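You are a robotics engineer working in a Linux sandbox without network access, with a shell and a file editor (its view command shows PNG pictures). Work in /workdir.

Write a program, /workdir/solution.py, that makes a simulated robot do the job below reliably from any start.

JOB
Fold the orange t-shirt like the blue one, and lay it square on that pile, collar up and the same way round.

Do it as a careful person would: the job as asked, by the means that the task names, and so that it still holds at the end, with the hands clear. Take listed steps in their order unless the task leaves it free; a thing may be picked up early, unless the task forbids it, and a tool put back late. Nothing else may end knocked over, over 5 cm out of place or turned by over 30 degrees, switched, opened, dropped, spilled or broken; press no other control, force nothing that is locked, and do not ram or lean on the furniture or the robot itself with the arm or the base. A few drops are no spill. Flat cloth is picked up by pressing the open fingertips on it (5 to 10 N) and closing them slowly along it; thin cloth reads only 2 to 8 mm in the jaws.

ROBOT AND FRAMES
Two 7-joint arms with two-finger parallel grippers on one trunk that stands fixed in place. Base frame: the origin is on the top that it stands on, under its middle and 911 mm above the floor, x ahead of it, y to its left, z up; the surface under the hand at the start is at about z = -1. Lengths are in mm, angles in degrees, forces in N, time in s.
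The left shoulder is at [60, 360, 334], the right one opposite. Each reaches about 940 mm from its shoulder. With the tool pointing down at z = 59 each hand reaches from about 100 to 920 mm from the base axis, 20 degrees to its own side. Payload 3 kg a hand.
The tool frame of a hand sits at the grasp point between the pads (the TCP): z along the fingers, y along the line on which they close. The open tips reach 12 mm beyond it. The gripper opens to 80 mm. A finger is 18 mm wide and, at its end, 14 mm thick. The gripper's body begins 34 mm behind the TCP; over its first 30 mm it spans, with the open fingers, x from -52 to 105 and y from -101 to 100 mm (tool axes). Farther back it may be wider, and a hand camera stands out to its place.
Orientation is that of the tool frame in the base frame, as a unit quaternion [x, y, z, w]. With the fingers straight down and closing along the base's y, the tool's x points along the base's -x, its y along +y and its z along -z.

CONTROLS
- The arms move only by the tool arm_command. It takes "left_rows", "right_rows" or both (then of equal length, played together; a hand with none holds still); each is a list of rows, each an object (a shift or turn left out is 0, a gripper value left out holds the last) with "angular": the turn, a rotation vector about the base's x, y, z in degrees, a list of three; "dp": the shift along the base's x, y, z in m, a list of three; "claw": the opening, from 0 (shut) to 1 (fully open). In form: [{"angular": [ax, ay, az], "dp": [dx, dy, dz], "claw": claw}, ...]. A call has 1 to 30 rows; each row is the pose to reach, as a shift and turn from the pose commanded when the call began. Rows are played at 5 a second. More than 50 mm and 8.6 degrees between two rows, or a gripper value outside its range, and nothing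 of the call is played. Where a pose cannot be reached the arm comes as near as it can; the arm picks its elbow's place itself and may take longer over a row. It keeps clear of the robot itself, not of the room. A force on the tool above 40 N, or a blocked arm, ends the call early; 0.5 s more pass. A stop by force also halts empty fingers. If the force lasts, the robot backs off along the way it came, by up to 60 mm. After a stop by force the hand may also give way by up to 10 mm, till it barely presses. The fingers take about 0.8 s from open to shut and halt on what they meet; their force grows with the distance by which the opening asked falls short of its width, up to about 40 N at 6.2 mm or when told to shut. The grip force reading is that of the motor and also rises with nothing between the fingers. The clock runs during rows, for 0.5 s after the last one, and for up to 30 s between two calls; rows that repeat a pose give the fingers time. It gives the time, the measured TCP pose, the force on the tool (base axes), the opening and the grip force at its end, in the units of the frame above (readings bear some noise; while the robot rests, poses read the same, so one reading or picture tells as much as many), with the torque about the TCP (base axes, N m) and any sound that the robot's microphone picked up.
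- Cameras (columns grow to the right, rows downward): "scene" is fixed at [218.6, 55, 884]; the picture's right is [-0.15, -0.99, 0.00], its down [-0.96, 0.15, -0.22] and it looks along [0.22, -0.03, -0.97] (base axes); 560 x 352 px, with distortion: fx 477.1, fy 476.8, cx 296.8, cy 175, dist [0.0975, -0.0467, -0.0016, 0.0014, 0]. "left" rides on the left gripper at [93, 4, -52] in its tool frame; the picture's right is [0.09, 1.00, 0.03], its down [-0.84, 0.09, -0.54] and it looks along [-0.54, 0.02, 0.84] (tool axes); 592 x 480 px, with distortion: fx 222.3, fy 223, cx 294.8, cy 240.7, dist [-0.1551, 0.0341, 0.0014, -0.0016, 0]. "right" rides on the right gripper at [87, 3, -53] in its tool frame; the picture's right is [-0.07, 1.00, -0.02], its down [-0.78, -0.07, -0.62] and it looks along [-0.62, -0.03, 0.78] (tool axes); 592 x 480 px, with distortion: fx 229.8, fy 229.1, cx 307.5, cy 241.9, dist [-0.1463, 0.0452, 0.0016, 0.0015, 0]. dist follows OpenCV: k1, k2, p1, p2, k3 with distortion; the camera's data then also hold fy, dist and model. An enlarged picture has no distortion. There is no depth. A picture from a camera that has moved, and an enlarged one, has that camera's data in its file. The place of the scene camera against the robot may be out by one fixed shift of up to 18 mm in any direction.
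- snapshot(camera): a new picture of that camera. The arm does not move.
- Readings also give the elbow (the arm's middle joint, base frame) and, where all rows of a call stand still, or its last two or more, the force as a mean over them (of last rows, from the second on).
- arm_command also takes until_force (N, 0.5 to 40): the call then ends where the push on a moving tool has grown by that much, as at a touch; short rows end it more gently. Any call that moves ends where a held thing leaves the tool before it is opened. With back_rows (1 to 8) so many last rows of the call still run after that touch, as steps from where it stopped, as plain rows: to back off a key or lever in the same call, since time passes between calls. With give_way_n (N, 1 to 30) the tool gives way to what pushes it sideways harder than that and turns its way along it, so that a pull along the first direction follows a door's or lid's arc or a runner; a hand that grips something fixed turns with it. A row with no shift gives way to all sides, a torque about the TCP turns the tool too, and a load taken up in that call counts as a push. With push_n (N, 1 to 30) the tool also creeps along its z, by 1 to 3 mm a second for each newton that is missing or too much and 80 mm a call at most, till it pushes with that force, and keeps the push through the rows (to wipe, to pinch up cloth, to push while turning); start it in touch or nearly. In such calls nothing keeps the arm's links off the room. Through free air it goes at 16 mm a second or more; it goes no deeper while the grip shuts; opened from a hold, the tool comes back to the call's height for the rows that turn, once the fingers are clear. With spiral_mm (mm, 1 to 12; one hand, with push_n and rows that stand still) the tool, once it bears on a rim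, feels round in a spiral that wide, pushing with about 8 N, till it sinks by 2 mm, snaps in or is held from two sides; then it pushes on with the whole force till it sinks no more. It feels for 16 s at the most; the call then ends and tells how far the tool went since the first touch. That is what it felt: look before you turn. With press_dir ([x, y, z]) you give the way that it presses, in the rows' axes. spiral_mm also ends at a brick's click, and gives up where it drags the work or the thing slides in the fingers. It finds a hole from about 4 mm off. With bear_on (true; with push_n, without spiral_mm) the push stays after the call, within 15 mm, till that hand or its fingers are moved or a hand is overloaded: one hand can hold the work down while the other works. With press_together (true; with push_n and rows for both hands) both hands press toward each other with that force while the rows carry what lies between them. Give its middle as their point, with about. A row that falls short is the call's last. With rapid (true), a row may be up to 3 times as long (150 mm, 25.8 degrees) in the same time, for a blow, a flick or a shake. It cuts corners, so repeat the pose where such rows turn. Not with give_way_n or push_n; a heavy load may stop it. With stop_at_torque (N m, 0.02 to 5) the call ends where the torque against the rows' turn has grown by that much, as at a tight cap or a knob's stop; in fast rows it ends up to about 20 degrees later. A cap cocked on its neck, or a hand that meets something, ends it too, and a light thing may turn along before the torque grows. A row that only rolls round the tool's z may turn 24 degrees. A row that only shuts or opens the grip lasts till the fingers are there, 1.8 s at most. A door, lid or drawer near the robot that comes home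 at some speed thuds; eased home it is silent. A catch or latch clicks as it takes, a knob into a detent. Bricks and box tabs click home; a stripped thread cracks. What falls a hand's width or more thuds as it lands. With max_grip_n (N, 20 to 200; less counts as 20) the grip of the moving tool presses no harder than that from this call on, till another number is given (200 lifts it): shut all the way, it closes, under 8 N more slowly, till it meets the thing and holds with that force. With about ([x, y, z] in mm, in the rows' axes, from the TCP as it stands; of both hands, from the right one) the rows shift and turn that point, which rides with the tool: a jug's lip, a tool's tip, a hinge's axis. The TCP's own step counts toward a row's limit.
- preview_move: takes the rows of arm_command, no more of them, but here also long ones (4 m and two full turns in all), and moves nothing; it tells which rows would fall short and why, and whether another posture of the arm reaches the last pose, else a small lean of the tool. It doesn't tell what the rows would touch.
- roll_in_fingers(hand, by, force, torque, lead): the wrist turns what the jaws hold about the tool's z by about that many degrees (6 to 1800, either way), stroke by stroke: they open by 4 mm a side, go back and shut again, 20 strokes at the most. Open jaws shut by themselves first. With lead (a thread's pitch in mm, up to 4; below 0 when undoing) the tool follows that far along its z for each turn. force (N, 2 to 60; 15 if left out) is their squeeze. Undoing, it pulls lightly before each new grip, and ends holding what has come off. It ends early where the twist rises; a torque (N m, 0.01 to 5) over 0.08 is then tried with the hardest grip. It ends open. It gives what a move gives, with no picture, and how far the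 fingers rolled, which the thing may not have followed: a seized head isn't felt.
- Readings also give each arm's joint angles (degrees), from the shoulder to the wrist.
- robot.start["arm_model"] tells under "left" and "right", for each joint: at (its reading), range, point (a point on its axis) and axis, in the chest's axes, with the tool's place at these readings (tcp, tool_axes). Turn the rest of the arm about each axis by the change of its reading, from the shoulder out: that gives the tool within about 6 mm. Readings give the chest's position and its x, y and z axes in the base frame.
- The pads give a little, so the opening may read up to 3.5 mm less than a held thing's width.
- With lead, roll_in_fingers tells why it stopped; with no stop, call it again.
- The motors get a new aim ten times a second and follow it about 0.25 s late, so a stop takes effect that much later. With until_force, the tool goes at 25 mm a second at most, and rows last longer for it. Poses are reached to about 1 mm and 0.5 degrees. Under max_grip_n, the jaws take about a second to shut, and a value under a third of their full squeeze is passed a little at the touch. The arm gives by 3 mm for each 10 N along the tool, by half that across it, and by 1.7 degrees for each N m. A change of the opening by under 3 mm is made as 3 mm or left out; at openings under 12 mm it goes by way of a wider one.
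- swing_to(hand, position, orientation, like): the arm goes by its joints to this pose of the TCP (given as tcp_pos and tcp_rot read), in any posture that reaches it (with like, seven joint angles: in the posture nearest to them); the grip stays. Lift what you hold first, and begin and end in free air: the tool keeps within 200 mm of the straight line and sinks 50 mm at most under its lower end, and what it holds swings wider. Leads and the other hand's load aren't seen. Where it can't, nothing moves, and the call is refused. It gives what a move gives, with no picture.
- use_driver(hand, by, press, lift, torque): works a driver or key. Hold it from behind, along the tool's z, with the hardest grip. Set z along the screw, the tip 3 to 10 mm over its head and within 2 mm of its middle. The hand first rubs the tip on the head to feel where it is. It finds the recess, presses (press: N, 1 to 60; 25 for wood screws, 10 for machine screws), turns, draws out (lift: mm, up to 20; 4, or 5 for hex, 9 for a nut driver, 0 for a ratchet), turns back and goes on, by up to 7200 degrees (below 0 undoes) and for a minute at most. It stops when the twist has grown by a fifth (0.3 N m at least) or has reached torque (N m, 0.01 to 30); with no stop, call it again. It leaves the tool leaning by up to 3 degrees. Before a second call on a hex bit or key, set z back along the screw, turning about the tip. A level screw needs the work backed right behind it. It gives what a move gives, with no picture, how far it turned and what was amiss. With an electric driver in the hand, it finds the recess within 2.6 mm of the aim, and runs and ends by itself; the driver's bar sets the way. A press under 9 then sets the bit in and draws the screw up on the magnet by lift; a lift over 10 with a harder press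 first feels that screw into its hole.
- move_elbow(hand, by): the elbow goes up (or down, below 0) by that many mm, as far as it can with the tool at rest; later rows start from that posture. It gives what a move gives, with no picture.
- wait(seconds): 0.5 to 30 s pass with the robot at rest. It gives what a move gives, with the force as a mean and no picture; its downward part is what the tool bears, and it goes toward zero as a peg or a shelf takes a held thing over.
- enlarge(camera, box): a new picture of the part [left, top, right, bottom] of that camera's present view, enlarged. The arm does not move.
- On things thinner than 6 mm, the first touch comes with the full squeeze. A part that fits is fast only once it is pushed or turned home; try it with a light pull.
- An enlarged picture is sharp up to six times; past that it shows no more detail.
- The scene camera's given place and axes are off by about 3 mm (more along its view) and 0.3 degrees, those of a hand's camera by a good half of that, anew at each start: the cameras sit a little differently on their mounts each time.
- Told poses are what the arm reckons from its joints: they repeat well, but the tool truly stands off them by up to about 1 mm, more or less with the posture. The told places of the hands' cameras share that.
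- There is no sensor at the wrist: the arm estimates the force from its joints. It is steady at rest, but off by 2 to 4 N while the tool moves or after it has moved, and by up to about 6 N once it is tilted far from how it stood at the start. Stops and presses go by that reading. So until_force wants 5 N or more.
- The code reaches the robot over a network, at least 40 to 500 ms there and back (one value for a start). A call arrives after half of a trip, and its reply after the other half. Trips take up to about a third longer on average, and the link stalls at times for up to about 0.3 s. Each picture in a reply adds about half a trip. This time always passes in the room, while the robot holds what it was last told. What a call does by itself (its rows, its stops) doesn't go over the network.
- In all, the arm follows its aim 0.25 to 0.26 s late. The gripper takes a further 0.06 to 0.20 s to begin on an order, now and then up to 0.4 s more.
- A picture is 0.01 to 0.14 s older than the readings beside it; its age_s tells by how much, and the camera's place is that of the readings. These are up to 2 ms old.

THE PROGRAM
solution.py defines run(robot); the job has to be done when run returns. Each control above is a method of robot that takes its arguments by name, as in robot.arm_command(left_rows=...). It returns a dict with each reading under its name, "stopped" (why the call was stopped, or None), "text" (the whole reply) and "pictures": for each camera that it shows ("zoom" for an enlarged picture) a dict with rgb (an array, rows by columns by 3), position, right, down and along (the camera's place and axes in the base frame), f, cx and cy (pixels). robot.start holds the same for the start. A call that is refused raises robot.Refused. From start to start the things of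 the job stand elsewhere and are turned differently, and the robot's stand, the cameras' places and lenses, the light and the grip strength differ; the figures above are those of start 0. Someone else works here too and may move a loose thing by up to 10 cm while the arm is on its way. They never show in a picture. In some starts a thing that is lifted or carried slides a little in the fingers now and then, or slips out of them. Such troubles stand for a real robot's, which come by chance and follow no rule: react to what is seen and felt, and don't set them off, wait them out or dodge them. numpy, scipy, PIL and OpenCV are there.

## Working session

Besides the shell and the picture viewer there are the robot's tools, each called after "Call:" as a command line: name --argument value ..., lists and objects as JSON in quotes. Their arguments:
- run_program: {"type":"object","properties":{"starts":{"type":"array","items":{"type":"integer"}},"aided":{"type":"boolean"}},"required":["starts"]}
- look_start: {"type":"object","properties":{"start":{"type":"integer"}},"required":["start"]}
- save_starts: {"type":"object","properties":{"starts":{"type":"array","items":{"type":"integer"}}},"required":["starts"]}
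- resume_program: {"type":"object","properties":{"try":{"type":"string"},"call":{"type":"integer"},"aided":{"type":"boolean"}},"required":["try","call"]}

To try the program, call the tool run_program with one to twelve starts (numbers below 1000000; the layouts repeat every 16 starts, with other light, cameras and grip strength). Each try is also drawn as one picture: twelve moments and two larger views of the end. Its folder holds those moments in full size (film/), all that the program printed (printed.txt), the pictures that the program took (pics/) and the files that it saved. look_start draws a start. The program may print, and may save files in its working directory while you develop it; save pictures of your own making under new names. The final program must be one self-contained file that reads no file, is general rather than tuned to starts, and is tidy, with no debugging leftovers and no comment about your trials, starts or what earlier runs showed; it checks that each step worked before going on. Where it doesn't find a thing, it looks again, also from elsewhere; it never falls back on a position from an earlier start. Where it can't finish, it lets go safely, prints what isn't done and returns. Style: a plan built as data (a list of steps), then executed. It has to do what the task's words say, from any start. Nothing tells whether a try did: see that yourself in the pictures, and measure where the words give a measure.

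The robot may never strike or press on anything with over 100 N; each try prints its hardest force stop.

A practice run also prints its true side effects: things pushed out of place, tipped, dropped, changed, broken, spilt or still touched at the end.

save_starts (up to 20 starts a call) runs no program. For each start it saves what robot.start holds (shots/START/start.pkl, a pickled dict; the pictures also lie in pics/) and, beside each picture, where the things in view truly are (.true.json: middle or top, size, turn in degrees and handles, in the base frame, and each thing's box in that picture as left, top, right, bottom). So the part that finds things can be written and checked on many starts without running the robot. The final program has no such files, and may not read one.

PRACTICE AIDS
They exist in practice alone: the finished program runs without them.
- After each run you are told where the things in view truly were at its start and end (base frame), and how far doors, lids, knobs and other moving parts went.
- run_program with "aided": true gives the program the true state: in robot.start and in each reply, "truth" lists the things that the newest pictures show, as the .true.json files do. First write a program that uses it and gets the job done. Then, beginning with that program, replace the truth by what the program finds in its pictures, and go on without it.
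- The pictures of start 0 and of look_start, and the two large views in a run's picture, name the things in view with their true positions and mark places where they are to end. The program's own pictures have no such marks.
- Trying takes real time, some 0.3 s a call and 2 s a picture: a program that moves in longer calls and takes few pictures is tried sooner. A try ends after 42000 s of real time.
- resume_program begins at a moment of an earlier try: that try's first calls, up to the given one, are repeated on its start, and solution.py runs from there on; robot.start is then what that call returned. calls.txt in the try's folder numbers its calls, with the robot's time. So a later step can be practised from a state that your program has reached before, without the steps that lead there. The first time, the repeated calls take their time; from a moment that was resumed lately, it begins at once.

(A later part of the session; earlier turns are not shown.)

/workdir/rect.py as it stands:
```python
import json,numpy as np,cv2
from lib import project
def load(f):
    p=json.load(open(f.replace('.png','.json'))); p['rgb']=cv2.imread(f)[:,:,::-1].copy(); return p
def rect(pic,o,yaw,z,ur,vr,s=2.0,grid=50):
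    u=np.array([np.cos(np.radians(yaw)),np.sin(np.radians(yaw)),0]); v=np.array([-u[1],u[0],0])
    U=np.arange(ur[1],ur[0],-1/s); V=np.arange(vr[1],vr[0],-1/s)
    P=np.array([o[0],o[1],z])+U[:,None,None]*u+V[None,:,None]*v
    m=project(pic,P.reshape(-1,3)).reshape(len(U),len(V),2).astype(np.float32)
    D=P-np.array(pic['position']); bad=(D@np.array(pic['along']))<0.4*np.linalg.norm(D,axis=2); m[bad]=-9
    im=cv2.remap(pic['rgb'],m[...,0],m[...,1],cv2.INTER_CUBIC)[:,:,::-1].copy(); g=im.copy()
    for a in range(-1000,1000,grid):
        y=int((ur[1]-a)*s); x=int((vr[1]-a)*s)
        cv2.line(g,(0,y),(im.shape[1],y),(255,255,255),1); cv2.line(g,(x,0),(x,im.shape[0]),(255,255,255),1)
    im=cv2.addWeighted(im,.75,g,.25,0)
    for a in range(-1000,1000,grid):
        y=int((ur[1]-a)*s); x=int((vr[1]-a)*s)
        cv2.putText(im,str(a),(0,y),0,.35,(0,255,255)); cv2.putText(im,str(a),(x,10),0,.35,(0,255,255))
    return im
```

Call:
run_program --starts '[260,261,262,263,264,265,266,267,268,269,270,271]'

```text
start 260: the program ran to its end; ended at 110 s after 53 calls; force stops 0; side effects: none; picture: runs/045_start260/film.png
truly, at the start (base frame, mm): orange t-shirt middle [479.0, 158.0, -7.0], its own corners (two of the hem, then the upper outer ends) [[266.0, 348.0, -8.0], [231.0, 17.0, -7.0], [567.0, -104.0, -7.0], [619.0, 398.0, -7.0]], the middle of its top edge [681.0, 138.0, -8.0], 100% lying open; splint basket middle [528.0, 573.0, 33.0], turned -89.0 degrees; green goblet middle [912.0, 73.0, 66.0], turned 48.0 degrees; spreader disc middle [777.0, 288.0, 0.0], turned -3.0 degrees; coffee strainer middle [784.0, 420.0, 12.0], turned -3.0 degrees
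truly, at the end (base frame, mm): orange t-shirt middle [341.0, -278.0, 48.0], its own corners (two of the hem, then the upper outer ends) [[451.0, -230.0, 47.0], [453.0, -280.0, 52.0], [350.0, -205.0, 52.0], [383.0, -345.0, 50.0]], the middle of its top edge [448.0, -258.0, 51.0], 25% lying open; folded blue t-shirt middle [354.0, -274.0, 26.0]; folded yellow t-shirt middle [350.0, -281.0, 8.0]; linen board middle [354.0, -278.0, -6.0], turned -82.0 degrees
truly, parts that move: peninsula drawer slides from 0 (shut) to 382 (open) mm: -0 at the start, -0 to -0 on the way, -0 at the end
The orange t-shirt lies folded on the pile.

start 261: the program ran to its end; ended at 109 s after 53 calls; force stops 0; side effects: none; picture: runs/045_start261/film.png
truly, at the start (base frame, mm): orange t-shirt middle [447.0, 119.0, -7.0], its own corners (two of the hem, then the upper outer ends) [[252.0, 328.0, -8.0], [187.0, 2.0, -7.0], [509.0, -151.0, -7.0], [609.0, 344.0, -6.0]], the middle of its top edge [645.0, 79.0, -8.0], 100% lying open; splint basket middle [634.0, 542.0, 33.0], turned -103.0 degrees; corn relish jar middle [317.0, 570.0, 52.0], turned 39.0 degrees; green goblet middle [863.0, -105.0, 66.0], turned 39.0 degrees; folded blue t-shirt middle [346.0, -259.0, 28.0]; folded yellow t-shirt middle [343.0, -266.0, 8.0]; linen board middle [346.0, -263.0, -5.0], turned -77.0 degrees; coffee strainer middle [821.0, 244.0, 13.0], turned 37.0 degrees
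truly, at the end (base frame, mm): orange t-shirt middle [330.0, -262.0, 48.0], its own corners (two of the hem, then the upper outer ends) [[432.0, -220.0, 48.0], [442.0, -256.0, 49.0], [339.0, -192.0, 52.0], [373.0, -332.0, 54.0]], the middle of its top edge [438.0, -226.0, 50.0], 25% lying open; folded blue t-shirt middle [346.0, -259.0, 27.0]; folded yellow t-shirt middle [342.0, -266.0, 8.0]; linen board middle [346.0, -263.0, -5.0], turned -77.0 degrees
truly, parts that move: peninsula drawer slides from 0 (shut) to 382 (open) mm: 0 at the start, 0 to 0 on the way, 0 at the end
The orange t-shirt lies folded on the pile.

start 262: the program ran to its end; ended at 130 s after 61 calls; force stops 0; side effects: none; picture: runs/045_start262/film.png
truly, at the start (base frame, mm): orange t-shirt middle [435.0, 202.0, -4.0], its own corners (two of the hem, then the upper outer ends) [[196.0, 358.0, -4.0], [211.0, 26.0, -4.0], [560.0, -45.0, -3.0], [538.0, 459.0, -4.0]], the middle of its top edge [637.0, 211.0, -4.0], 100% lying open; folded blue t-shirt middle [385.0, -180.0, 31.0]; splint basket middle [459.0, 671.0, 36.0], turned -70.0 degrees; folded yellow t-shirt middle [379.0, -186.0, 12.0]; linen board middle [383.0, -184.0, -2.0], turned -88.0 degrees; oregano shaker middle [860.0, 108.0, 40.0], turned -24.0 degrees
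truly, at the end (base frame, mm): orange t-shirt middle [378.0, -181.0, 52.0], its own corners (two of the hem, then the upper outer ends) [[486.0, -153.0, 50.0], [484.0, -209.0, 55.0], [420.0, -126.0, 56.0], [439.0, -223.0, 53.0]], the middle of its top edge [485.0, -177.0, 53.0], 27% lying open; folded blue t-shirt middle [384.0, -180.0, 29.0]; folded yellow t-shirt middle [379.0, -186.0, 11.0]; linen board middle [383.0, -184.0, -2.0], turned -88.0 degrees; spreader disc middle [752.0, 316.0, 4.0], turned 7.0 degrees
truly, parts that move: peninsula drawer slides from 0 (shut) to 382 (open) mm: 44.4 at the start, 44.4 to 44.4 on the way, 44.4 at the end
The orange t-shirt lies folded on the pile.

start 263: the program ran to its end; ended at 137 s after 61 calls; force stops 0; side effects: none; picture: runs/045_start263/film.png
truly, at the start (base frame, mm): orange t-shirt middle [530.0, 103.0, -8.0], its own corners (two of the hem, then the upper outer ends) [[283.0, 246.0, -8.0], [315.0, -85.0, -8.0], [668.0, -137.0, -7.0], [619.0, 365.0, -7.0]], the middle of its top edge [731.0, 122.0, -8.0], 100% lying open; black olives can middle [476.0, 596.0, 45.0], turned 176.0 degrees; folded blue t-shirt middle [361.0, -229.0, 28.0]; folded yellow t-shirt middle [355.0, -235.0, 8.0]; linen board middle [359.0, -233.0, -6.0], turned -99.0 degrees; splint basket middle [737.0, 553.0, 33.0], turned -74.0 degrees
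truly, at the end (base frame, mm): orange t-shirt middle [352.0, -232.0, 47.0], its own corners (two of the hem, then the upper outer ends) [[454.0, -238.0, 49.0], [453.0, -262.0, 51.0], [425.0, -201.0, 52.0], [406.0, -284.0, 51.0]], the middle of its top edge [456.0, -243.0, 52.0], 26% lying open; folded blue t-shirt middle [360.0, -229.0, 25.0]; folded yellow t-shirt middle [354.0, -234.0, 7.0]; linen board middle [359.0, -233.0, -6.0], turned -99.0 degrees
truly, parts that move: peninsula drawer slides from 0 (shut) to 382 (open) mm: 40.4 at the start, 40.4 to 40.4 on the way, 40.4 at the end
The orange t-shirt lies folded on the pile.

start 264: the program ran to its end; ended at 130 s after 53 calls; force stops 0; side effects: none; picture: runs/045_start264/film.png
truly, at the start (base frame, mm): orange t-shirt middle [446.0, 263.0, -7.0], its own corners (two of the hem, then the upper outer ends) [[172.0, 345.0, -7.0], [281.0, 30.0, -7.0], [636.0, 62.0, -6.0], [472.0, 539.0, -6.0]], the middle of its top edge [637.0, 329.0, -7.0], 100% lying open; splint basket middle [451.0, 669.0, 34.0], turned -91.0 degrees; cider vinegar bottle middle [900.0, 139.0, 98.0], turned -178.0 degrees; folded blue t-shirt middle [423.0, -164.0, 29.0]; spreader disc middle [808.0, 358.0, 1.0], turned 23.0 degrees; folded yellow t-shirt middle [419.0, -171.0, 9.0]; linen board middle [423.0, -168.0, -5.0], turned -80.0 degrees; coffee strainer middle [756.0, 479.0, 13.0], turned 23.0 degrees
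truly, at the end (base frame, mm): orange t-shirt middle [414.0, -163.0, 50.0], its own corners (two of the hem, then the upper outer ends) [[516.0, -133.0, 50.0], [517.0, -168.0, 57.0], [422.0, -102.0, 52.0], [468.0, -206.0, 47.0]], the middle of its top edge [524.0, -143.0, 54.0], 25% lying open; folded blue t-shirt middle [423.0, -164.0, 27.0]; folded yellow t-shirt middle [419.0, -171.0, 8.0]; linen board middle [423.0, -168.0, -5.0], turned -80.0 degrees
truly, parts that move: peninsula drawer slides from 0 (shut) to 382 (open) mm: -0 at the start, -0 to -0 on the way, -0 at the end
The orange t-shirt lies folded on the pile.

start 265: the program ran to its end; ended at 109 s after 53 calls; force stops 0; side effects: none; picture: runs/045_start265/film.png
truly, at the start (base frame, mm): orange t-shirt middle [519.0, 161.0, -1.0], its own corners (two of the hem, then the upper outer ends) [[299.0, 343.0, -2.0], [276.0, 11.0, -1.0], [616.0, -99.0, -1.0], [650.0, 405.0, -1.0]], the middle of its top edge [721.0, 147.0, -2.0], 100% lying open; splint basket middle [557.0, 637.0, 39.0], turned -67.0 degrees; black olives can middle [949.0, 65.0, 51.0], turned -53.0 degrees; spreader disc middle [843.0, 298.0, 6.0], turned -19.0 degrees
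truly, at the end (base frame, mm): orange t-shirt middle [306.0, -216.0, 54.0], its own corners (two of the hem, then the upper outer ends) [[419.0, -234.0, 54.0], [386.0, -276.0, 62.0], [360.0, -168.0, 62.0], [301.0, -297.0, 54.0]], the middle of its top edge [416.0, -241.0, 57.0], 26% lying open; folded blue t-shirt middle [319.0, -224.0, 32.0]; linen board middle [317.0, -227.0, 0.0], turned -114.0 degrees
The orange t-shirt lies folded on the pile.

start 266: the program ran to its end; ended at 107 s after 53 calls; force stops 0; side effects: none; picture: runs/045_start266/film.png
truly, at the start (base frame, mm): orange t-shirt middle [456.0, 167.0, 0.0], its own corners (two of the hem, then the upper outer ends) [[266.0, 380.0, -1.0], [193.0, 56.0, 0.0], [510.0, -104.0, 1.0], [623.0, 387.0, 0.0]], the middle of its top edge [653.0, 122.0, -1.0], 100% lying open; nutmeg shaker middle [301.0, 581.0, 44.0], turned 72.0 degrees; splint basket middle [579.0, 583.0, 40.0], turned -95.0 degrees; folded blue t-shirt middle [376.0, -193.0, 35.0]; linen board middle [376.0, -197.0, 2.0], turned -78.0 degrees; corn relish jar middle [886.0, -1.0, 59.0], turned -154.0 degrees
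truly, at the end (base frame, mm): orange t-shirt middle [361.0, -197.0, 54.0], its own corners (two of the hem, then the upper outer ends) [[458.0, -141.0, 55.0], [472.0, -186.0, 57.0], [373.0, -129.0, 60.0], [412.0, -249.0, 54.0]], the middle of its top edge [468.0, -178.0, 59.0], 27% lying open; folded blue t-shirt middle [375.0, -193.0, 33.0]; linen board middle [376.0, -197.0, 2.0], turned -78.0 degrees
truly, parts that move: peninsula drawer slides from 0 (shut) to 382 (open) mm: 40 at the start, 40 to 40 on the way, 40 at the end
The orange t-shirt lies folded on the pile.

start 267: the program ran to its end; ended at 134 s after 69 calls; force stops 0; side effects: none; picture: runs/045_start267/film.png
truly, at the start (base frame, mm): orange t-shirt middle [463.0, 176.0, 2.0], its own corners (two of the hem, then the upper outer ends) [[200.0, 285.0, 1.0], [275.0, -39.0, 2.0], [632.0, -44.0, 2.0], [517.0, 447.0, 7.0]], the middle of its top edge [660.0, 222.0, 1.0], 100% lying open; splint basket middle [605.0, 577.0, 42.0], turned -80.0 degrees; cider vinegar bottle middle [900.0, 16.0, 106.0], turned -67.0 degrees; coffee strainer middle [819.0, 359.0, 21.0], turned 33.0 degrees; folded blue t-shirt middle [320.0, -235.0, 37.0]; folded yellow t-shirt middle [314.0, -241.0, 17.0]; linen board middle [318.0, -239.0, 3.0], turned -92.0 degrees
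truly, at the end (base frame, mm): orange t-shirt middle [309.0, -236.0, 57.0], its own corners (two of the hem, then the upper outer ends) [[420.0, -201.0, 57.0], [414.0, -269.0, 58.0], [351.0, -194.0, 62.0], [353.0, -293.0, 56.0]], the middle of its top edge [419.0, -230.0, 57.0], 27% lying open; folded blue t-shirt middle [319.0, -235.0, 35.0]; folded yellow t-shirt middle [314.0, -241.0, 17.0]; linen board middle [318.0, -239.0, 3.0], turned -92.0 degrees
truly, parts that move: peninsula drawer slides from 0 (shut) to 382 (open) mm: 59 at the start, 59 to 59 on the way, 59 at the end
The orange t-shirt lies folded on the pile.

start 268: the program ran to its end; ended at 139 s after 69 calls; force stops 0; side effects: none; picture: runs/045_start268/film.png
truly, at the start (base frame, mm): orange t-shirt middle [463.0, 142.0, 0.0], its own corners (two of the hem, then the upper outer ends) [[220.0, 291.0, 0.0], [244.0, -41.0, 0.0], [596.0, -101.0, 0.0], [558.0, 401.0, 3.0]], the middle of its top edge [665.0, 157.0, 0.0], 100% lying open; splint basket middle [596.0, 519.0, 40.0], turned -88.0 degrees; oregano shaker middle [880.0, -69.0, 44.0], turned 171.0 degrees; spreader disc middle [812.0, 227.0, 8.0], turned -52.0 degrees; folded blue t-shirt middle [294.0, -202.0, 35.0]; coffee strainer middle [916.0, 308.0, 20.0], turned -52.0 degrees
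truly, at the end (base frame, mm): orange t-shirt middle [287.0, -201.0, 56.0], its own corners (two of the hem, then the upper outer ends) [[383.0, -171.0, 54.0], [381.0, -206.0, 62.0], [326.0, -144.0, 61.0], [363.0, -227.0, 57.0]], the middle of its top edge [392.0, -172.0, 50.0], 27% lying open; folded blue t-shirt middle [294.0, -202.0, 34.0]; folded yellow t-shirt middle [290.0, -209.0, 15.0]; linen board middle [294.0, -206.0, 2.0], turned -80.0 degrees; splint basket middle [596.0, 519.0, 40.0], turned -88.0 degrees
truly, parts that move: peninsula drawer slides from 0 (shut) to 382 (open) mm: -0 at the start, -0 to -0 on the way, -0 at the end
The orange t-shirt lies folded on the pile.

start 269: the program ran to its end; ended at 124 s after 53 calls; force stops 0; side effects: none; picture: runs/045_start269/film.png
truly, at the start (base frame, mm): orange t-shirt middle [487.0, 278.0, 0.0], its own corners (two of the hem, then the upper outer ends) [[253.0, 441.0, -1.0], [258.0, 108.0, 0.0], [605.0, 28.0, 0.0], [598.0, 532.0, 0.0]], the middle of its top edge [690.0, 281.0, -1.0], 100% lying open; splint basket middle [458.0, 649.0, 40.0], turned -81.0 degrees; nutmeg shaker middle [930.0, 135.0, 44.0], turned -108.0 degrees; folded blue t-shirt middle [320.0, -128.0, 35.0]; folded yellow t-shirt middle [316.0, -136.0, 15.0]
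truly, at the end (base frame, mm): orange t-shirt middle [303.0, -130.0, 55.0], its own corners (two of the hem, then the upper outer ends) [[404.0, -64.0, 53.0], [415.0, -138.0, 54.0], [314.0, -73.0, 57.0], [348.0, -191.0, 57.0]], the middle of its top edge [407.0, -91.0, 55.0], 26% lying open; folded blue t-shirt middle [319.0, -129.0, 34.0]; folded yellow t-shirt middle [315.0, -136.0, 15.0]; linen board middle [319.0, -133.0, 2.0], turned -78.0 degrees
truly, parts that move: peninsula drawer slides from 0 (shut) to 382 (open) mm: -0 at the start, -0 to -0 on the way, -0 at the end
The orange t-shirt lies folded on the pile.

start 270: the program ran to its end; ended at 115 s after 53 calls; force stops 0; side effects: none; picture: runs/045_start270/film.png
truly, at the start (base frame, mm): orange t-shirt middle [533.0, 75.0, 2.0], its own corners (two of the hem, then the upper outer ends) [[389.0, 322.0, 1.0], [253.0, 18.0, 2.0], [535.0, -202.0, 2.0], [740.0, 259.0, 2.0]], the middle of its top edge [718.0, -7.0, 1.0], 100% lying open; nutmeg shaker middle [279.0, 523.0, 46.0], turned -121.0 degrees; folded blue t-shirt middle [304.0, -207.0, 37.0]; laundry starch box middle [961.0, -43.0, 70.0], turned 166.0 degrees; splint basket middle [745.0, 512.0, 42.0], turned -79.0 degrees; folded yellow t-shirt middle [296.0, -211.0, 18.0]; linen board middle [301.0, -210.0, 4.0], turned -114.0 degrees
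truly, at the end (base frame, mm): orange t-shirt middle [289.0, -199.0, 56.0], its own corners (two of the hem, then the upper outer ends) [[396.0, -217.0, 57.0], [375.0, -272.0, 57.0], [339.0, -150.0, 61.0], [313.0, -263.0, 57.0]], the middle of its top edge [392.0, -236.0, 57.0], 28% lying open; folded blue t-shirt middle [303.0, -207.0, 35.0]; folded yellow t-shirt middle [296.0, -211.0, 17.0]; linen board middle [301.0, -210.0, 4.0], turned -114.0 degrees; nutmeg shaker middle [279.0, 523.0, 46.0], turned -121.0 degrees
truly, parts that move: peninsula drawer slides from 0 (shut) to 382 (open) mm: -0 at the start, -0 to -0 on the way, -0 at the end
The orange t-shirt lies folded on the pile.

start 271: the program ran to its end; ended at 102 s after 53 calls; force stops 0; side effects: none; picture: runs/045_start271/film.png
truly, at the start (base frame, mm): orange t-shirt middle [435.0, 119.0, -5.0], its own corners (two of the hem, then the upper outer ends) [[262.0, 345.0, -5.0], [165.0, 27.0, -5.0], [472.0, -156.0, -4.0], [618.0, 327.0, -4.0]], the middle of its top edge [629.0, 60.0, -5.0], 100% lying open; splint basket middle [688.0, 488.0, 36.0], turned -96.0 degrees; corn relish jar middle [840.0, -92.0, 54.0], turned 176.0 degrees; folded blue t-shirt middle [316.0, -299.0, 31.0]; folded yellow t-shirt middle [310.0, -305.0, 11.0]; linen board middle [315.0, -303.0, -3.0], turned -87.0 degrees; nutmeg shaker middle [876.0, 355.0, 39.0], turned 156.0 degrees
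truly, at the end (base frame, mm): orange t-shirt middle [306.0, -293.0, 50.0], its own corners (two of the hem, then the upper outer ends) [[409.0, -267.0, 50.0], [416.0, -311.0, 54.0], [322.0, -220.0, 53.0], [356.0, -350.0, 51.0]], the middle of its top edge [417.0, -279.0, 53.0], 26% lying open; folded blue t-shirt middle [315.0, -299.0, 29.0]; folded yellow t-shirt middle [310.0, -305.0, 10.0]; linen board middle [315.0, -303.0, -3.0], turned -87.0 degrees
truly, parts that move: peninsula drawer slides from 0 (shut) to 382 (open) mm: 27.6 at the start, 27.6 to 27.6 on the way, 27.6 at the end
The orange t-shirt lies folded on the pile.
```

```bash
cd /workdir && python3 fin.py runs/045*
```

```text
045_start260 edges [-7 -4  2 -5] size [9 0] out [4. 2.]
045_start261 edges [-12   6   0   0] size [13 -5] out [2. 3.]
045_start262 edges [ -1 -12   8  -1] size [10 12] out [2. 2.]
045_start263 edges [ -4 -13   7   0] size [11 14] out [2. 1.]
045_start264 edges [-2  2  9  2] size [12  0] out [4. 2.]
045_start265 edges [-7  3  8  7] size [16  4] out [0. 2.]
045_start266 edges [-3 -8  3 -3] size [6 6] out [1. 1.]
045_start267 edges [-9 -4  8  9] size [18 14] out [0. 3.]
045_start268 edges [-6 -5  6 11] size [13 17] out [3. 4.]
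045_start269 edges [-12  -2   2   4] size [15  6] out [2. 2.]
045_start270 edges [-11  -3   3   8] size [15 11] out [1. 3.]
045_start271 edges [-1  2 12  8] size [14  7] out [6. 4.]
```

View /workdir/m1.png

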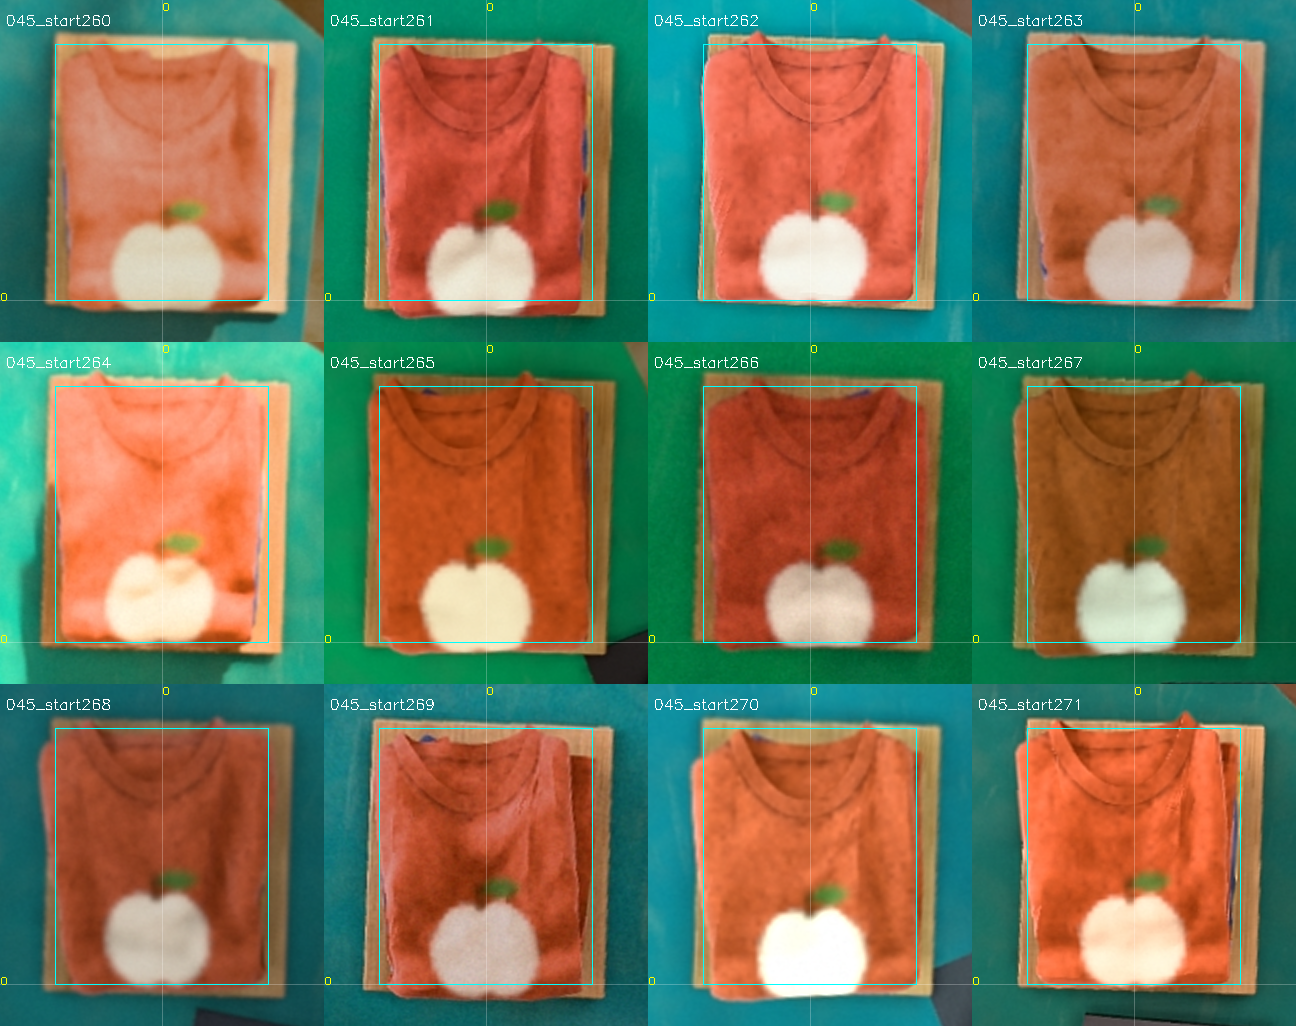

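```bash
cd /workdir && md5sum solution.py && wc -l solution.py && ls runs | tail -5 && sed -n 1,60p fin.py
```

```text
6e03e0a2ad485f2d3a593e0f93abaf12  solution.py
930 solution.py
045_start267
045_start268
045_start269
045_start270
045_start271
# measures the last packet picture of clean runs against the pile frame known for that layout
import glob,sys,pickle,numpy as np,cv2,types
from rect import load,rect
import solution as S
lay={}
for f in glob.glob('runs/03[234]*/pile.pkl')+glob.glob('runs/041*/pile.pkl'):
    p=pickle.load(open(f,'rb')); lay.setdefault(int(f.split('start')[1].split('/')[0])%16,[]).append([*p['o'],p['yaw']])
T=[]
for d in sys.argv[1:]:
    m=np.mean(lay[int(d.split('start')[1])%16],0); f=S.Frame(m[:3],m[3]); pic=load(sorted(glob.glob(d+'/pics/*_right.png'))[-1])
    sh=S.Shape(S.PACKET.sightings(pic,f.moved(u=107,z=20),200)[0].shape.outline,f)
    sd=np.abs(sh.sides(np.linspace(21,193,100)))
    print(d[5:],'edges',(sh.bounds-[[-1,-90],[214,90]]).round().astype(int).ravel(),'size',np.subtract(sh.grid.shape,(216,181)),'out',(sd.max(1)-np.percentile(sd,70,axis=1)).round())
    s=1.2; im=rect(pic,m[:3],m[3],m[2]+18,(-35,250),(-135,135),s,grid=1000)
    cv2.rectangle(im,(int((135-88.5)*s),int((250-213)*s)),(int((135+88.5)*s),int(250*s)),(255,255,0),1)
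    cv2.putText(im,d[5:],(5,25),0,.5,(255,255,255)); T.append(im)
while len(T)%4: T.append(T[0]*0)
cv2.imwrite('m1.png',np.vstack([np.hstack(T[i:i+4]) for i in range(0,len(T),4)]))
```

Call:
run_program --starts '[272,273,274,275,288,289,290,291]'

```text
start 272: the program ran to its end; ended at 113 s after 53 calls; force stops 0; side effects: none; picture: runs/046_start272/film.png
truly, at the start (base frame, mm): orange t-shirt middle [419.0, 2.0, 1.0], its own corners (two of the hem, then the upper outer ends) [[226.0, 212.0, 1.0], [158.0, -114.0, 1.0], [479.0, -269.0, 2.0], [582.0, 225.0, 2.0]], the middle of its top edge [617.0, -40.0, 1.0], 100% lying open; cider vinegar bottle middle [799.0, -216.0, 106.0], turned 175.0 degrees; splint basket middle [729.0, 423.0, 42.0], turned -102.0 degrees; folded blue t-shirt middle [309.0, -364.0, 37.0]
truly, at the end (base frame, mm): orange t-shirt middle [292.0, -361.0, 56.0], its own corners (two of the hem, then the upper outer ends) [[410.0, -397.0, 54.0], [373.0, -446.0, 61.0], [343.0, -318.0, 62.0], [264.0, -443.0, 60.0]], the middle of its top edge [391.0, -405.0, 57.0], 25% lying open; folded blue t-shirt middle [308.0, -364.0, 35.0]; folded yellow t-shirt middle [301.0, -367.0, 16.0]; linen board middle [306.0, -367.0, 3.0], turned -118.0 degrees; splint basket middle [729.0, 423.0, 42.0], turned -102.0 degrees
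truly, parts that move: peninsula drawer slides from 0 (shut) to 382 (open) mm: -0 at the start, -0 to -0 on the way, -0 at the end
The orange t-shirt lies folded on the pile.

start 273: the program ran to its end; ended at 105 s after 53 calls; force stops 0; side effects: none; picture: runs/046_start273/film.png
truly, at the start (base frame, mm): orange t-shirt middle [531.0, 129.0, -4.0], its own corners (two of the hem, then the upper outer ends) [[342.0, 344.0, -5.0], [267.0, 19.0, -4.0], [585.0, -142.0, -4.0], [699.0, 349.0, -4.0]], the middle of its top edge [728.0, 83.0, -5.0], 100% lying open; oregano shaker middle [540.0, 583.0, 40.0], turned 34.0 degrees; splint basket middle [736.0, 507.0, 36.0], turned -98.0 degrees; folded blue t-shirt middle [379.0, -262.0, 31.0]; folded yellow t-shirt middle [372.0, -268.0, 11.0]; linen board middle [377.0, -266.0, -2.0], turned -101.0 degrees; spreader disc middle [845.0, 199.0, 4.0], turned -61.0 degrees
truly, at the end (base frame, mm): orange t-shirt middle [359.0, -260.0, 51.0], its own corners (two of the hem, then the upper outer ends) [[471.0, -266.0, 52.0], [465.0, -303.0, 55.0], [388.0, -202.0, 56.0], [370.0, -341.0, 55.0]], the middle of its top edge [469.0, -271.0, 55.0], 24% lying open; folded blue t-shirt middle [378.0, -262.0, 29.0]; folded yellow t-shirt middle [372.0, -268.0, 11.0]; linen board middle [377.0, -266.0, -2.0], turned -101.0 degrees
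truly, parts that move: peninsula drawer slides from 0 (shut) to 382 (open) mm: -0 at the start, -0 to -0 on the way, -0 at the end
The orange t-shirt lies folded on the pile.

start 274: the program ran to its end; ended at 172 s after 69 calls; force stops 0; side effects: none; picture: runs/046_start274/film.png
truly, at the start (base frame, mm): orange t-shirt middle [533.0, 180.0, 0.0], its own corners (two of the hem, then the upper outer ends) [[271.0, 294.0, -1.0], [342.0, -30.0, 5.0], [698.0, -42.0, 0.0], [591.0, 451.0, 0.0]], the middle of its top edge [731.0, 223.0, -1.0], 100% lying open; splint basket middle [598.0, 645.0, 40.0], turned -71.0 degrees; folded blue t-shirt middle [312.0, -174.0, 35.0]; folded yellow t-shirt middle [310.0, -182.0, 15.0]; linen board middle [313.0, -178.0, 1.0], turned -64.0 degrees; coffee strainer middle [862.0, 437.0, 19.0], turned 22.0 degrees
truly, at the end (base frame, mm): orange t-shirt middle [298.0, -184.0, 54.0], its own corners (two of the hem, then the upper outer ends) [[375.0, -88.0, 61.0], [415.0, -165.0, 57.0], [306.0, -119.0, 61.0], [352.0, -191.0, 54.0]], the middle of its top edge [391.0, -138.0, 53.0], 28% lying open; folded blue t-shirt middle [311.0, -174.0, 32.0]; folded yellow t-shirt middle [310.0, -182.0, 14.0]; linen board middle [313.0, -178.0, 1.0], turned -64.0 degrees
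truly, parts that move: peninsula drawer slides from 0 (shut) to 382 (open) mm: -0 at the start, -0 to -0 on the way, -0 at the end
The orange t-shirt lies folded on the pile.

start 275: the program ran to its end; ended at 140 s after 69 calls; force stops 0; side effects: none; picture: runs/046_start275/film.png
truly, at the start (base frame, mm): orange t-shirt middle [490.0, 261.0, -6.0], its own corners (two of the hem, then the upper outer ends) [[224.0, 365.0, -6.0], [306.0, 42.0, -6.0], [662.0, 44.0, -5.0], [539.0, 533.0, -5.0]], the middle of its top edge [686.0, 310.0, -6.0], 100% lying open; splint basket middle [484.0, 674.0, 35.0], turned -54.0 degrees; folded blue t-shirt middle [452.0, -212.0, 30.0]; folded yellow t-shirt middle [448.0, -220.0, 10.0]; linen board middle [452.0, -216.0, -4.0], turned -77.0 degrees
truly, at the end (base frame, mm): orange t-shirt middle [438.0, -213.0, 50.0], its own corners (two of the hem, then the upper outer ends) [[542.0, -172.0, 50.0], [552.0, -209.0, 54.0], [444.0, -141.0, 52.0], [488.0, -283.0, 55.0]], the middle of its top edge [539.0, -170.0, 53.0], 24% lying open; folded blue t-shirt middle [452.0, -212.0, 28.0]; folded yellow t-shirt middle [448.0, -220.0, 10.0]; linen board middle [452.0, -216.0, -4.0], turned -77.0 degrees
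truly, parts that move: peninsula drawer slides from 0 (shut) to 382 (open) mm: -0 at the start, -0 to -0 on the way, -0 at the end
The orange t-shirt lies folded on the pile.

start 288: the program ran to its end; ended at 112 s after 53 calls; force stops 0; side effects: none; picture: runs/046_start288/film.png
truly, at the start (base frame, mm): orange t-shirt middle [419.0, 2.0, 1.0], its own corners (two of the hem, then the upper outer ends) [[226.0, 212.0, 1.0], [158.0, -114.0, 1.0], [479.0, -269.0, 2.0], [582.0, 225.0, 2.0]], the middle of its top edge [617.0, -40.0, 1.0], 100% lying open; cider vinegar bottle middle [799.0, -216.0, 106.0], turned 175.0 degrees; splint basket middle [729.0, 423.0, 42.0], turned -102.0 degrees; coffee strainer middle [854.0, 162.0, 21.0], turned 10.0 degrees; folded blue t-shirt middle [309.0, -364.0, 37.0]; folded yellow t-shirt middle [301.0, -367.0, 17.0]; linen board middle [306.0, -367.0, 3.0], turned -118.0 degrees; spreader disc middle [877.0, 32.0, 9.0], turned 10.0 degrees; coil spring middle [926.0, 111.0, 11.0], turned 10.0 degrees; red tray middle [931.0, 108.0, 5.0], turned 10.0 degrees
truly, at the end (base frame, mm): orange t-shirt middle [291.0, -362.0, 56.0], its own corners (two of the hem, then the upper outer ends) [[413.0, -398.0, 54.0], [367.0, -447.0, 62.0], [348.0, -318.0, 63.0], [269.0, -440.0, 60.0]], the middle of its top edge [391.0, -403.0, 57.0], 26% lying open; folded blue t-shirt middle [308.0, -364.0, 35.0]; folded yellow t-shirt middle [301.0, -367.0, 16.0]; linen board middle [306.0, -367.0, 3.0], turned -118.0 degrees
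truly, parts that move: peninsula drawer slides from 0 (shut) to 382 (open) mm: -0 at the start, -0 to -0 on the way, -0 at the end
The orange t-shirt lies folded on the pile.

start 289: the program ran to its end; ended at 122 s after 53 calls; force stops 0; side effects: none; picture: runs/046_start289/film.png
truly, at the start (base frame, mm): orange t-shirt middle [531.0, 129.0, -4.0], its own corners (two of the hem, then the upper outer ends) [[342.0, 344.0, -5.0], [267.0, 19.0, -4.0], [585.0, -142.0, -4.0], [699.0, 349.0, -4.0]], the middle of its top edge [728.0, 83.0, -5.0], 100% lying open; oregano shaker middle [540.0, 583.0, 40.0], turned 34.0 degrees; splint basket middle [736.0, 507.0, 36.0], turned -98.0 degrees; folded blue t-shirt middle [379.0, -262.0, 31.0]; folded yellow t-shirt middle [372.0, -268.0, 11.0]; linen board middle [377.0, -266.0, -2.0], turned -101.0 degrees; cider vinegar bottle middle [923.0, -65.0, 101.0], turned 179.0 degrees; spreader disc middle [845.0, 199.0, 4.0], turned -61.0 degrees
truly, at the end (base frame, mm): orange t-shirt middle [367.0, -265.0, 50.0], its own corners (two of the hem, then the upper outer ends) [[483.0, -269.0, 49.0], [465.0, -316.0, 54.0], [417.0, -210.0, 59.0], [379.0, -345.0, 56.0]], the middle of its top edge [476.0, -269.0, 53.0], 25% lying open; folded blue t-shirt middle [378.0, -262.0, 29.0]; folded yellow t-shirt middle [372.0, -268.0, 11.0]; linen board middle [377.0, -266.0, -2.0], turned -101.0 degrees
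truly, parts that move: peninsula drawer slides from 0 (shut) to 382 (open) mm: -0 at the start, -0 to -0 on the way, -0 at the end
The orange t-shirt lies folded on the pile.

start 290: the program ran to its end; ended at 140 s after 61 calls; force stops 0; side effects: none; picture: runs/046_start290/film.png
truly, at the start (base frame, mm): orange t-shirt middle [533.0, 180.0, 0.0], its own corners (two of the hem, then the upper outer ends) [[271.0, 294.0, -1.0], [342.0, -30.0, 5.0], [698.0, -42.0, 0.0], [591.0, 451.0, 0.0]], the middle of its top edge [731.0, 223.0, -1.0], 100% lying open; splint basket middle [598.0, 645.0, 40.0], turned -71.0 degrees; folded blue t-shirt middle [312.0, -174.0, 35.0]; coffee strainer middle [862.0, 437.0, 19.0], turned 22.0 degrees; folded yellow t-shirt middle [310.0, -182.0, 15.0]; linen board middle [313.0, -178.0, 1.0], turned -64.0 degrees
truly, at the end (base frame, mm): orange t-shirt middle [310.0, -174.0, 56.0], its own corners (two of the hem, then the upper outer ends) [[386.0, -110.0, 55.0], [412.0, -153.0, 57.0], [354.0, -105.0, 58.0], [375.0, -196.0, 54.0]], the middle of its top edge [407.0, -123.0, 49.0], 27% lying open; folded blue t-shirt middle [311.0, -174.0, 34.0]; folded yellow t-shirt middle [310.0, -182.0, 15.0]; linen board middle [313.0, -178.0, 1.0], turned -64.0 degrees
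truly, parts that move: peninsula drawer slides from 0 (shut) to 382 (open) mm: -0 at the start, -0 to -0 on the way, -0 at the end
The orange t-shirt lies folded on the pile.

start 291: the program ran to its end; ended at 163 s after 69 calls; force stops 0; side effects: none; picture: runs/046_start291/film.png
truly, at the start (base frame, mm): orange t-shirt middle [490.0, 261.0, -6.0], its own corners (two of the hem, then the upper outer ends) [[224.0, 365.0, -6.0], [306.0, 42.0, -6.0], [662.0, 44.0, -5.0], [539.0, 533.0, -5.0]], the middle of its top edge [686.0, 310.0, -6.0], 100% lying open; splint basket middle [484.0, 674.0, 35.0], turned -54.0 degrees; cider vinegar bottle middle [923.0, 273.0, 99.0], turned -164.0 degrees; spreader disc middle [706.0, 489.0, 2.0], turned -30.0 degrees; folded blue t-shirt middle [452.0, -212.0, 30.0]; folded yellow t-shirt middle [448.0, -220.0, 10.0]; linen board middle [452.0, -216.0, -4.0], turned -77.0 degrees
truly, at the end (base frame, mm): orange t-shirt middle [445.0, -219.0, 50.0], its own corners (two of the hem, then the upper outer ends) [[544.0, -162.0, 47.0], [554.0, -225.0, 52.0], [478.0, -152.0, 58.0], [503.0, -267.0, 49.0]], the middle of its top edge [548.0, -183.0, 49.0], 26% lying open; folded blue t-shirt middle [452.0, -212.0, 29.0]; folded yellow t-shirt middle [448.0, -220.0, 10.0]; linen board middle [452.0, -216.0, -4.0], turned -77.0 degrees
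truly, parts that move: peninsula drawer slides from 0 (shut) to 382 (open) mm: -0 at the start, -0 to -0 on the way, -0 at the end
The orange t-shirt lies folded on the pile.
```

```bash
cd /workdir && python3 fin.py runs/046* && for d in runs/046*; do echo == $d; cat $d/printed.txt; done; md5sum solution.py
```

```text
046_start272 edges [-14 -14   2  -7] size [17  7] out [7. 5.]
046_start273 edges [-13  -5  -2  -3] size [12  3] out [6. 7.]
046_start274 edges [ -9 -15   1   1] size [10 16] out [2. 3.]
046_start275 edges [-3  0  7 -3] size [11 -2] out [4. 1.]
046_start288 edges [-13 -14   1  -5] size [15  9] out [3. 2.]
046_start289 edges [ -4 -11   2  -4] size [7 7] out [5. 3.]
046_start290 edges [ 3 -9 17  2] size [14 11] out [5. 1.]
046_start291 edges [ -4 -12   6  -4] size [11  9] out [3. 1.]
== runs/046_start272
The orange t-shirt lies folded on the pile.
== runs/046_start273
The orange t-shirt lies folded on the pile.
== runs/046_start274
The orange t-shirt lies folded on the pile.
== runs/046_start275
The orange t-shirt lies folded on the pile.
== runs/046_start288
The orange t-shirt lies folded on the pile.
== runs/046_start289
The orange t-shirt lies folded on the pile.
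== runs/046_start290
The orange t-shirt lies folded on the pile.
== runs/046_start291
The orange t-shirt lies folded on the pile.
6e03e0a2ad485f2d3a593e0f93abaf12  solution.py
```

View /workdir/m1.png

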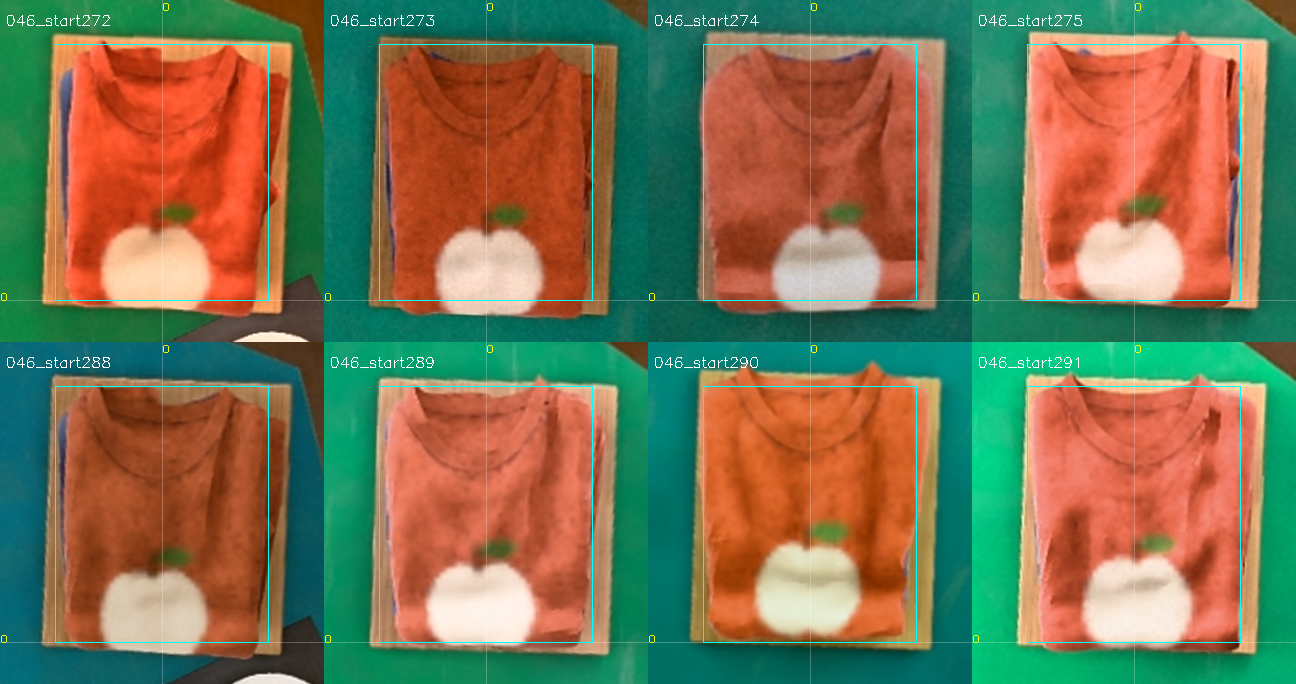

